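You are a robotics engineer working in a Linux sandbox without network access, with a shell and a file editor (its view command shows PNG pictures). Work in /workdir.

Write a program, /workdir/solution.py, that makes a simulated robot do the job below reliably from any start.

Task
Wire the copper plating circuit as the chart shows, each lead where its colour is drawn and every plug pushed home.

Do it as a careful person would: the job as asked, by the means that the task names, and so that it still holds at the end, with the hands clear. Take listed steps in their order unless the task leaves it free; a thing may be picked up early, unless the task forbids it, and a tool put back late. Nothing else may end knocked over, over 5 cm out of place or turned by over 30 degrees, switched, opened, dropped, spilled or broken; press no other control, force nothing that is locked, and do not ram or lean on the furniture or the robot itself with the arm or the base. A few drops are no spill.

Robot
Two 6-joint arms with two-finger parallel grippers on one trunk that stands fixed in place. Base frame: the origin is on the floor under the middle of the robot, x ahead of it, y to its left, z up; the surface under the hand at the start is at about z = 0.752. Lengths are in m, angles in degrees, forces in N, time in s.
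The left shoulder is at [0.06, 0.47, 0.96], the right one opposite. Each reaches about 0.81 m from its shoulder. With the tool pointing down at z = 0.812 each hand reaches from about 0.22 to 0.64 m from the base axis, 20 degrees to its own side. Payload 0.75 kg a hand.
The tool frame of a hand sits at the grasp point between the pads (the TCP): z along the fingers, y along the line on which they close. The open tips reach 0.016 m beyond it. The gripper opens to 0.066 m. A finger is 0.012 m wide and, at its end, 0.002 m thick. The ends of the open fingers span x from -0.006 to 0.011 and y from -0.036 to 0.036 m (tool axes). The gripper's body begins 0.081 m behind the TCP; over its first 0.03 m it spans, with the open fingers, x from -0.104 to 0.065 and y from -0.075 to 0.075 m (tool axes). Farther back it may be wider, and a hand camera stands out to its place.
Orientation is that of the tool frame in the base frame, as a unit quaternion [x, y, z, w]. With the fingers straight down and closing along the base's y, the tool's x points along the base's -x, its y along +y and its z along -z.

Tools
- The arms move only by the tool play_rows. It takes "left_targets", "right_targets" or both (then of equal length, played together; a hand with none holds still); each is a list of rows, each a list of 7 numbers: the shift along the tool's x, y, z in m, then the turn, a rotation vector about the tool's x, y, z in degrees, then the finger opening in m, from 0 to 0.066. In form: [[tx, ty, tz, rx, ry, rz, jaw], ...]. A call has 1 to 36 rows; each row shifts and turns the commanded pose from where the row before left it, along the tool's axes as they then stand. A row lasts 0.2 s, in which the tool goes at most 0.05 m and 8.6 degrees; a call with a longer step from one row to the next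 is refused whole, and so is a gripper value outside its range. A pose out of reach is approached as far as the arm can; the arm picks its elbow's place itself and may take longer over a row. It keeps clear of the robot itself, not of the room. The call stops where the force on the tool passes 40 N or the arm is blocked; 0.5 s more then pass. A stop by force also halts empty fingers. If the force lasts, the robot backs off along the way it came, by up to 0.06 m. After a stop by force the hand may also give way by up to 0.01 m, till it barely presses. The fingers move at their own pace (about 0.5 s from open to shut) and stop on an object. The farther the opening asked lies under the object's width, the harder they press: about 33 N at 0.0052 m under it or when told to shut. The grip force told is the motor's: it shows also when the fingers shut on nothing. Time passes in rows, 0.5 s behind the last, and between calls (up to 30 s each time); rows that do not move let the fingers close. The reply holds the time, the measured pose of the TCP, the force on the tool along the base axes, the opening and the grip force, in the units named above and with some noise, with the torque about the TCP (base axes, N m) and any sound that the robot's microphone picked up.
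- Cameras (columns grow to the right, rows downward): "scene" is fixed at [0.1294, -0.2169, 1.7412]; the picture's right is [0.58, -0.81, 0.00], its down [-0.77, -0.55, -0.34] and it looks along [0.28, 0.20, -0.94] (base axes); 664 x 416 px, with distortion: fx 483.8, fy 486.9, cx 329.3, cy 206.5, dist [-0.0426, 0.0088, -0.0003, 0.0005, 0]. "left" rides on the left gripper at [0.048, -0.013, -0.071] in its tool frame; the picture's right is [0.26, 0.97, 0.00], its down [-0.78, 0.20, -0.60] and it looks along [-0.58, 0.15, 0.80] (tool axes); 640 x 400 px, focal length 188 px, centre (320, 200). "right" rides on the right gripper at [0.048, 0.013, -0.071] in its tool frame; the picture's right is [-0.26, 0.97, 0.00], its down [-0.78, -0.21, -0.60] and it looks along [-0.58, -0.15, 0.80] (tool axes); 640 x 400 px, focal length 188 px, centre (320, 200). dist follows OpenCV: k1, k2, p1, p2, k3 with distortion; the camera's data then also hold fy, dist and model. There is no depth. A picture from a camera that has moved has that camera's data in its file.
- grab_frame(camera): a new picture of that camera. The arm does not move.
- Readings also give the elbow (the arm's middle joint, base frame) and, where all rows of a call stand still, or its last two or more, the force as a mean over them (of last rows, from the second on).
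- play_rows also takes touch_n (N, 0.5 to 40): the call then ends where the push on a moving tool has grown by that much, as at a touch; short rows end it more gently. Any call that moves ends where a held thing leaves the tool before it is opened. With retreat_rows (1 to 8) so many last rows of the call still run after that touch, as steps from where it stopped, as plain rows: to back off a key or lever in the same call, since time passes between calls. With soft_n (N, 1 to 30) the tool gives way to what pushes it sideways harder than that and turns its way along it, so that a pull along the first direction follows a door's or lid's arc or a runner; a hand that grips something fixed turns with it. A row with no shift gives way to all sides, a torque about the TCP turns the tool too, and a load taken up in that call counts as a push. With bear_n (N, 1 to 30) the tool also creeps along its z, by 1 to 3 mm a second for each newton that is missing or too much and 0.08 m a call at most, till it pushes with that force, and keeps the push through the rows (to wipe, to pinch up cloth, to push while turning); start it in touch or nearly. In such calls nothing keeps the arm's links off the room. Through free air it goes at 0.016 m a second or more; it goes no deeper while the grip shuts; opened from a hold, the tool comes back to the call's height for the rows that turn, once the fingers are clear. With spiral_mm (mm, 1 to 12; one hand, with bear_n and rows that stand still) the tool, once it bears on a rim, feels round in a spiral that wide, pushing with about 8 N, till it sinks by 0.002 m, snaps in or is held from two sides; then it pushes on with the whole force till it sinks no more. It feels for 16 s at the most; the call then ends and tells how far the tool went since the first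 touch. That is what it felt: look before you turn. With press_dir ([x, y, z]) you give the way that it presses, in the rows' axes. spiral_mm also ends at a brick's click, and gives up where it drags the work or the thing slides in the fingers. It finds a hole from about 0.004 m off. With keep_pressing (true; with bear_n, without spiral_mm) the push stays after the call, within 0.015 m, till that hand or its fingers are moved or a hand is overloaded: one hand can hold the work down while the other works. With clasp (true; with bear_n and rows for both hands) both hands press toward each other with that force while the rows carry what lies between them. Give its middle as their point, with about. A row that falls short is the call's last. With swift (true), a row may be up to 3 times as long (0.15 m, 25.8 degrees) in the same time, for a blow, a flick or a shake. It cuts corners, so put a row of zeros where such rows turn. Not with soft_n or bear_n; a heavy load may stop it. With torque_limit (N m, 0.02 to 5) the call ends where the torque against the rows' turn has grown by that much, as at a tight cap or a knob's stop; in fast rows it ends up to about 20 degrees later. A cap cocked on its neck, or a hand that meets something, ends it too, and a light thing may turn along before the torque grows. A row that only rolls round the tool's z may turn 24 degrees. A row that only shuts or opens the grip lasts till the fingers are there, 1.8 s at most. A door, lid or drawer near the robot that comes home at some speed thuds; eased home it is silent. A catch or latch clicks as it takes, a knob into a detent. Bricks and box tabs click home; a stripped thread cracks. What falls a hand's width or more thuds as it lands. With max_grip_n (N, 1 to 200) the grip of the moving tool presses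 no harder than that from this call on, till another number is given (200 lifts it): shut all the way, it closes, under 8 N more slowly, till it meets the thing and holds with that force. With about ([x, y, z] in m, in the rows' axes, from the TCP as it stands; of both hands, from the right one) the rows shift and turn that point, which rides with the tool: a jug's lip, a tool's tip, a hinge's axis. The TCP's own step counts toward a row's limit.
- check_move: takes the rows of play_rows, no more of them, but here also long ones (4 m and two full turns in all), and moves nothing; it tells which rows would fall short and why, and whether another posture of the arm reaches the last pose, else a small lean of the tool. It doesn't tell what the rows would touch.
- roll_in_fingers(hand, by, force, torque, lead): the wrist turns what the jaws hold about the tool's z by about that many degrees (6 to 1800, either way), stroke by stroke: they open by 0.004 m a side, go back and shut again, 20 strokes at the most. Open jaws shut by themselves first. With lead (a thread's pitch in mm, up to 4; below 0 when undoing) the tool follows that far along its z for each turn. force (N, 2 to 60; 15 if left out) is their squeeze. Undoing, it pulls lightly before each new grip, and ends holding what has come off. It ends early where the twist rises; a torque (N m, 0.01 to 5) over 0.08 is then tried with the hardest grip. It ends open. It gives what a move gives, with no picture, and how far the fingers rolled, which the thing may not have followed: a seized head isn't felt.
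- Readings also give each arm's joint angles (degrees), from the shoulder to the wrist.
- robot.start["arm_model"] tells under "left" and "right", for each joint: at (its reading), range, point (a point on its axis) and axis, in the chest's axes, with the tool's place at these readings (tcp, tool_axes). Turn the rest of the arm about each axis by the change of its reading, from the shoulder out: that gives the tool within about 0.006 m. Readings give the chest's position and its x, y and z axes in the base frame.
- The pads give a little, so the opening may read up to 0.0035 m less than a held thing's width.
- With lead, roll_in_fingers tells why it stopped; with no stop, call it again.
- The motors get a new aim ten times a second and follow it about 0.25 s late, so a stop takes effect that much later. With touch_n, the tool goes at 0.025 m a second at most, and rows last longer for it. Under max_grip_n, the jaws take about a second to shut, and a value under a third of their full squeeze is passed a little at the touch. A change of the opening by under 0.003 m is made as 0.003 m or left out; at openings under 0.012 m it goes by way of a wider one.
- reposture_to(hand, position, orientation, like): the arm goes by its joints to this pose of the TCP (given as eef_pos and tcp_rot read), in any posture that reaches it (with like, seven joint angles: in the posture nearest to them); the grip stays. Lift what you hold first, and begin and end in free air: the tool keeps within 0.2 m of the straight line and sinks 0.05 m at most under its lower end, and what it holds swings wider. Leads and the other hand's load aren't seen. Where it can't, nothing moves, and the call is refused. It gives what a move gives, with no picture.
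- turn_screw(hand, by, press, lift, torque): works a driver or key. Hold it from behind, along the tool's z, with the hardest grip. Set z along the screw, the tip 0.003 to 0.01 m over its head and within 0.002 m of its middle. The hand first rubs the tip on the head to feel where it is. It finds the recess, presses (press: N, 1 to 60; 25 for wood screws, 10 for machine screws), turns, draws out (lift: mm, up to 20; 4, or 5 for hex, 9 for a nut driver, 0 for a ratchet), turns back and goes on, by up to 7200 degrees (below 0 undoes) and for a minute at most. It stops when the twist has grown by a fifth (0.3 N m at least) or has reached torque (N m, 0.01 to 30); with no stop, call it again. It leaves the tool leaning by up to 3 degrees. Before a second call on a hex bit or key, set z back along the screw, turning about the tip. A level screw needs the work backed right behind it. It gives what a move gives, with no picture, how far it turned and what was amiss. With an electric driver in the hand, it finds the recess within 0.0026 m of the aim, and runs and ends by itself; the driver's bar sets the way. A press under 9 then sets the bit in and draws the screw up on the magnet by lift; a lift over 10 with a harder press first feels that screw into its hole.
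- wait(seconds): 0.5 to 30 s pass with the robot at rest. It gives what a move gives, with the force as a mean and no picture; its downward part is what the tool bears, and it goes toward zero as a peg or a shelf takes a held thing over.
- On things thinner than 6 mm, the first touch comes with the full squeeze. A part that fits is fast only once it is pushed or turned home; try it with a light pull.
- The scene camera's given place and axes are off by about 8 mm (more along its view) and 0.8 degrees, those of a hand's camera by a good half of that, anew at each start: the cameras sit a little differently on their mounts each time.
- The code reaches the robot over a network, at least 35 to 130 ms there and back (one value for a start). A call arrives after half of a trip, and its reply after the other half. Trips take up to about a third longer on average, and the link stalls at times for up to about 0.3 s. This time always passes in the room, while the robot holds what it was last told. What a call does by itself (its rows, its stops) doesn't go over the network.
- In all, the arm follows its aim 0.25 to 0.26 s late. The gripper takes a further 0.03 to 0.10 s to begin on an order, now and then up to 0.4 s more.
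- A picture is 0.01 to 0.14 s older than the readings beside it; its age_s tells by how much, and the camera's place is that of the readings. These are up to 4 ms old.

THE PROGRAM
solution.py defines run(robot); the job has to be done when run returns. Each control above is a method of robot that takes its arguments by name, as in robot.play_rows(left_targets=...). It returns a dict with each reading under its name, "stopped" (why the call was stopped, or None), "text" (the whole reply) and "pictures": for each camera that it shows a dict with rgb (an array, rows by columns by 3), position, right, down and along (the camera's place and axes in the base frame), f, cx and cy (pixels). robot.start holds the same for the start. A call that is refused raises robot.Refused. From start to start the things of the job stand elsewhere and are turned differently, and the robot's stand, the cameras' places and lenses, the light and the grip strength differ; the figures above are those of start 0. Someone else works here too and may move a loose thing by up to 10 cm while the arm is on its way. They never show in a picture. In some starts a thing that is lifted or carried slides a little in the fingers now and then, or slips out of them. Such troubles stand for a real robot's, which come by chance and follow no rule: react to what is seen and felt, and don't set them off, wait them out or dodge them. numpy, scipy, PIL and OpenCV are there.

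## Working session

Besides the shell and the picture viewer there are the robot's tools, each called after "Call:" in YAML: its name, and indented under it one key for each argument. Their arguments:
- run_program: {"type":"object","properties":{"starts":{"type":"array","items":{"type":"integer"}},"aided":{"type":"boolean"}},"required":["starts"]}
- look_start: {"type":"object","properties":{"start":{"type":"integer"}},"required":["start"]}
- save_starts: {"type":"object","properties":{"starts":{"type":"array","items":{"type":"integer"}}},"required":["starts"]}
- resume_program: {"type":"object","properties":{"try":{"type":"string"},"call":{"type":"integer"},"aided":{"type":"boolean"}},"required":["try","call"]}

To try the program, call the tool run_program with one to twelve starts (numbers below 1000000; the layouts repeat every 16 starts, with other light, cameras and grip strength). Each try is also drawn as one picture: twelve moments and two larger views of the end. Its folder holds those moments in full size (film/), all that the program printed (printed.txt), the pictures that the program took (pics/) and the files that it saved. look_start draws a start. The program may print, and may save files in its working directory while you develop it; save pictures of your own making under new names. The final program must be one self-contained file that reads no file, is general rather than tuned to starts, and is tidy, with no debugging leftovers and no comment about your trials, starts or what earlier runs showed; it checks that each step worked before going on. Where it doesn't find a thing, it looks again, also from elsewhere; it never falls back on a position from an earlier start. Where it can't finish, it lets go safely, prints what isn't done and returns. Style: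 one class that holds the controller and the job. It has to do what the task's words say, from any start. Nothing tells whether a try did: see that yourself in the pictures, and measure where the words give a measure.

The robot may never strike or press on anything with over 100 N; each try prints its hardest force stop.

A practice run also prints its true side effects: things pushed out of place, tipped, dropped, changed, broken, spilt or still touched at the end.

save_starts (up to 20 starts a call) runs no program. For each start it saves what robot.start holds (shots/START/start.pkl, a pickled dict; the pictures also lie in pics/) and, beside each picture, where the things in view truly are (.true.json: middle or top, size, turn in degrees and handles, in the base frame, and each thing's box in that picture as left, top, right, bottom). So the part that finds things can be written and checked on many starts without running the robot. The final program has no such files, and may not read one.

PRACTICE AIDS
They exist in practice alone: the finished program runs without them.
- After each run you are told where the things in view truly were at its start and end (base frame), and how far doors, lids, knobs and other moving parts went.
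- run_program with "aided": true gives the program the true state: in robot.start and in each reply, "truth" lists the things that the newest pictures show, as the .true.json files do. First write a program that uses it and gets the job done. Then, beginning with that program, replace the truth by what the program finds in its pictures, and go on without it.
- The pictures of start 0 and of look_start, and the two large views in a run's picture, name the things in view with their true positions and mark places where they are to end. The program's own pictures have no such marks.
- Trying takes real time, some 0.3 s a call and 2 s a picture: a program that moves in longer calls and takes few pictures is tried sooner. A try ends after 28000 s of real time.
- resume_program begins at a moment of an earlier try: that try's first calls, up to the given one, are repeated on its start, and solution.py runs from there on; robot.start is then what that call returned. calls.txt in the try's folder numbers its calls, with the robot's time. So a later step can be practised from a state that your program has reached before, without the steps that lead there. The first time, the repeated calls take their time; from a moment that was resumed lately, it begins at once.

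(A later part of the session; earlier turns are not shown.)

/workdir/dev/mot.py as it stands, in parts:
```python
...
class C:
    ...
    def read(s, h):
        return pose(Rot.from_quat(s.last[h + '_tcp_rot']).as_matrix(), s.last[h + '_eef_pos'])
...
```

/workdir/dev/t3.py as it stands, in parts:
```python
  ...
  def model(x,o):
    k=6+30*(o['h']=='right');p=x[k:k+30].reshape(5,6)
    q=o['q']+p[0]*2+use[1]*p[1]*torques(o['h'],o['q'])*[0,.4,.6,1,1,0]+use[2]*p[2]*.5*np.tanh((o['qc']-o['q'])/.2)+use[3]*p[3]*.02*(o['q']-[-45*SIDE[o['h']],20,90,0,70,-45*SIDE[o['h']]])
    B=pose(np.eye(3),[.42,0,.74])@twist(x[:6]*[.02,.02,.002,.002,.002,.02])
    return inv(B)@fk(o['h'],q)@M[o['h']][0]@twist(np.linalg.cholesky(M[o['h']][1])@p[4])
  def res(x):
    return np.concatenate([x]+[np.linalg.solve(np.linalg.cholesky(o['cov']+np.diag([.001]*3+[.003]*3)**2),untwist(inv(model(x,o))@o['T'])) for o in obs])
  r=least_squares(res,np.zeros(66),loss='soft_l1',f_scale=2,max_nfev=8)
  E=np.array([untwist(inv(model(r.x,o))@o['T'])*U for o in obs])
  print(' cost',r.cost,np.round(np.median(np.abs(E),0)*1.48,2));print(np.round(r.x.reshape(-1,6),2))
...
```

```bash
cd /workdir; python3 - <<'E'
s=open('dev/t3.py').read()
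s=s.replace("  r=least_squares(res,np.zeros(66),loss='soft_l1',f_scale=2,max_nfev=8)\n","""  x=np.zeros(66)
  for it in range(4):
    r0=res(x);J=np.stack([(res(x+d*1e-3)-r0)*1e3 for d in np.eye(66)],1);x=x-np.linalg.lstsq(J,r0,rcond=None)[0]
  from types import SimpleNamespace as NS
  r=NS(x=x,cost=(res(x)**2).sum()/2)
""").replace("np.diag([.001]*3+[.003]*3)","np.diag([.0005]*3+[.002]*3)").replace("[.02,.02,.002,.002,.002,.02]","[.02,.02,.004,.004,.004,.02]")
open('dev/t3.py','w').write(s)
E
python3 dev/t3.py
```

```text
off
 cost 64.28255347298222 [1.01 1.76 0.7  0.38 0.12 0.14]
[[-0.04 -0.11  1.99  0.14 -3.75 -0.73]
 [-0.57 -0.23 -0.01  0.84 -0.59 -0.36]
 [ 0.   -0.    0.    0.   -0.    0.  ]
 [-0.    0.    0.    0.    0.   -0.  ]
 [-0.   -0.    0.    0.   -0.    0.  ]
 [ 0.21 -0.76  0.24 -0.35  0.13 -0.09]
 [-1.06 -0.55  0.02  1.83  1.64 -0.38]
 [-0.   -0.    0.   -0.    0.    0.  ]
 [-0.    0.    0.   -0.    0.   -0.  ]
 [ 0.    0.    0.   -0.   -0.   -0.  ]
 [ 0.33  0.76  0.71  0.57 -0.61 -0.2 ]]
off+sag
 cost 54.660033767280375 [1.05 1.54 0.67 0.32 0.09 0.11]
[[-0.09 -0.16  2.05  0.   -3.57 -0.73]
 [-0.64 -0.24  0.18  0.83 -0.52 -0.39]
 [-0.    0.03 -0.25  0.02  0.06  0.  ]
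 [ 0.   -0.    0.    0.    0.   -0.  ]
 [-0.    0.    0.    0.    0.   -0.  ]
 [ 0.06 -0.51  0.11 -0.31 -0.02 -0.07]
 [-1.04 -0.97  0.11  1.81  1.6  -0.4 ]
 [-0.    0.18  0.11  0.33 -0.22  0.  ]
 [ 0.    0.   -0.   -0.    0.   -0.  ]
 [-0.   -0.    0.    0.   -0.    0.  ]
 [ 0.65  0.59  1.23  0.46 -0.33 -0.19]]
off+sag+back
 cost 50.661904533942 [0.85 1.64 0.63 0.33 0.1  0.12]
[[-0.12 -0.15  2.07  0.08 -3.43 -0.73]
 [-0.67 -0.33  0.21  0.83 -0.53 -0.4 ]
 [ 0.    0.06 -0.23 -0.    0.04 -0.  ]
 [ 0.12 -0.02 -0.    0.11 -0.01 -0.04]
 [-0.    0.    0.    0.    0.    0.  ]
 [-0.01 -0.46  0.11 -0.3  -0.01 -0.05]
 [-1.02 -1.03  0.06  1.83  1.58 -0.39]
 [-0.    0.21  0.18  0.16 -0.1  -0.  ]
 [ 0.08 -0.04  0.01  0.13  0.07  0.07]
 [ 0.   -0.    0.   -0.    0.    0.  ]
 [ 0.79  0.59  1.23  0.54 -0.49 -0.26]]
off+sag+gain
 cost 46.71652847540345 [0.62 1.39 0.45 0.29 0.1  0.13]
[[-0.13 -0.15  2.21  0.08 -3.63 -0.74]
 [-0.65 -0.23  0.06  0.78 -0.49 -0.36]
 [ 0.   -0.06 -0.06  0.36 -0.03 -0.  ]
 [ 0.   -0.   -0.    0.   -0.    0.  ]
 [ 0.2   0.38  0.19  0.15  0.07 -0.03]
 [-0.3  -0.69  0.19 -0.39  0.06  0.02]
 [-1.06 -0.91  0.11  1.88  1.62 -0.42]
 [ 0.    0.08  0.14  0.11 -0.39  0.  ]
 [-0.    0.   -0.   -0.   -0.    0.  ]
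 [ 0.35  0.21 -0.05 -0.02  0.08 -0.02]
 [ 0.91  0.42  1.29  0.47 -0.47 -0.29]]
all
 cost 44.85866615060978 [0.53 1.41 0.42 0.25 0.11 0.12]
[[-0.15 -0.15  2.22  0.12 -3.45 -0.75]
 [-0.67 -0.17  0.03  0.77 -0.48 -0.36]
 [-0.   -0.11 -0.02  0.36 -0.03 -0.  ]
 [ 0.08  0.03  0.05  0.    0.02 -0.05]
 [ 0.18  0.46  0.17  0.13  0.1  -0.04]
 [-0.31 -0.63  0.17 -0.36  0.08  0.03]
 [-1.05 -1.04  0.04  1.9   1.6  -0.42]
 [-0.    0.16  0.25  0.12 -0.34 -0.  ]
 [ 0.03 -0.04  0.04  0.05  0.05  0.02]
 [ 0.34  0.11 -0.06  0.    0.09 -0.03]
 [ 1.03  0.42  1.22  0.46 -0.59 -0.34]]
1 left [ 0.2  1.  -0.4  0.1  0.   0. ] [1.3 2.  1.7 0.3 0.2 0.2] 0.61 564
2 left [ 0.1 -0.6 -0.1 -0.1 -0.   0. ] [1.6 1.7 1.  0.3 0.2 0.2] 0.62 596
3 left [ 0.2 -0.3 -0.1 -0.  -0.1  0. ] [1.1 1.3 0.7 0.3 0.2 0.2] 0.55 580
4 left [ 0.9 -0.3  0.4  0.  -0.1 -0.2] [1.1 1.2 0.7 0.3 0.2 0.1] 0.63 383
5 left [-0.2 -0.3 -0.4 -0.1 -0.   0. ] [1.  0.9 0.6 0.3 0.2 0.2] 0.6 381
6 left [ 0.   0.3  0.2 -0.   0.1  0.1] [0.9 0.6 0.5 0.3 0.3 0.2] 0.53 229
7 left [-0.4 -1.  -0.1 -0.3 -0.   0.1] [0.9 0.6 0.5 0.2 0.3 0.2] 0.51 251
8 left [ 0.2 -0.6 -0.1 -0.2 -0.1  0. ] [0.7 0.6 0.4 0.2 0.2 0.1] 0.51 314
9 left [-0.2 -0.1 -0.2 -0.2  0.   0.1] [0.4 0.6 0.4 0.2 0.1 0.1] 0.49 479
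10 left [-0.8  1.3  0.7  0.3  0.1 -0.1] [0.6 0.6 0.6 0.2 0.2 0.1] 0.52 439
11 left [-0.2 -0.1 -0.2  0.   0.1  0. ] [0.6 0.5 0.4 0.1 0.2 0.1] 0.46 550
12 left [ 0.8  0.6  0.6  0.2 -0.1 -0.1] [0.7 0.9 0.5 0.2 0.1 0.1] 0.62 487
13 left [-0.2  0.7  2.5  0.3 -0.2 -0. ] [1.6 1.8 2.  0.5 0.5 0.4] 0.55 195
14 left [ 1.6  2.8  3.2  0.6 -1.2  0.7] [5.3 3.6 2.2 0.6 1.5 1.1] 0.47 68
17 left [ 3.9  3.  -0.   0.3 -0.7  0.7] [ 9.4  9.3 11.7  1.6  1.8  1.1] 0.52 57
18 left [ 1.5  3.2  0.7  0.5 -0.6  0.4] [5.7 2.6 3.7 1.  1.5 0.7] 0.5 67
20 left [ 1.   1.9  1.4  0.4 -0.  -0.1] [1.  1.8 1.7 0.3 0.2 0.2] 0.6 499
21 right [-0.3  0.8  0.4  0.2 -0.   0. ] [2.  2.8 2.3 0.4 0.3 0.3] 0.65 460
22 right [-0.2 -1.  -0.6 -0.2  0.   0.1] [2.2 2.4 1.1 0.4 0.3 0.2] 0.65 528
23 right [-0.8 -0.5 -0.1 -0.1  0.2  0.1] [1.4 1.4 0.9 0.3 0.2 0.2] 0.63 529
24 right [-0.3 -1.8 -0.1 -0.3  0.1  0. ] [1.1 1.5 0.9 0.4 0.2 0.2] 0.6 378
25 right [ 0.  -0.4 -0.6 -0.1  0.  -0. ] [1.2 1.1 0.7 0.3 0.2 0.2] 0.62 375
27 right [-0.2 -1.2 -0.1 -0.3  0.   0.1] [0.7 0.6 0.5 0.3 0.2 0.1] 0.53 280
28 right [-0.3 -1.3  0.1 -0.4  0.1  0.1] [0.7 0.6 0.4 0.3 0.2 0.1] 0.54 235
29 right [ 0.3  1.3  0.   0.2 -0.1 -0.1] [0.7 0.6 0.5 0.2 0.1 0.1] 0.5 417
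30 right [ 0.5  1.2 -0.3  0.1 -0.1 -0. ] [0.5 0.6 0.6 0.2 0.1 0.1] 0.54 431
31 right [ 0.4  1.5  0.8  0.5 -0.1 -0.2] [0.9 0.8 0.7 0.2 0.2 0.2] 0.57 396
32 right [-0.6  0.1  0.5  0.1  0.1 -0. ] [0.9 1.2 0.7 0.3 0.2 0.2] 0.62 437
40 right [-0.8 -2.3  0.4 -0.3  0.1  0.2] [1.5 3.2 3.1 0.5 0.3 0.3] 0.53 432
41 right [-1.   0.7  0.9  0.2  0.2  0.1] [1.3 1.5 1.2 0.3 0.2 0.2] 0.63 488
50 right [ 6.1 -1.7  3.9  0.  -1.1 -0.5] [4.6 4.8 2.6 0.9 0.8 0.5] 0.52 300
52 right [ 0.9 -1.9  0.1 -0.3 -0.2 -0.1] [3.  3.3 1.  0.5 0.5 0.2] 0.62 354
54 right [ 1.  -2.2  0.3 -0.4 -0.2 -0.1] [2.9 3.1 1.  0.5 0.5 0.2] 0.6 395
56 right [ 0.2 -0.8 -0.  -0.1  0.  -0.1] [2.6 2.7 0.9 0.4 0.4 0.2] 0.62 429
58 right [-0.4  0.1 -0.3 -0.   0.1 -0. ] [2.5 2.4 0.8 0.4 0.4 0.2] 0.62 461
```

```bash
cd /workdir; python3 - <<'E'
import pickle,cv2,numpy as np,sys
sys.path.insert(0,'dev')
L=pickle.load(open('runs/004_start5/log.pkl','rb'))
ims=[L[i]['pic']['rgb'] for i in (15,16,17,34,35,36,37,38)]
cv2.imwrite('view/a.png',np.vstack([np.hstack(ims[i*2:i*2+2]) for i in range(4)])[:,:,::-1])
im=L[18]['pic']['rgb'][20:150,170:430]
cv2.imwrite('view/z.png',cv2.resize(im,None,fx=5,fy=5,interpolation=cv2.INTER_CUBIC)[:,:,::-1])
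E
```

```text
(no output)
```

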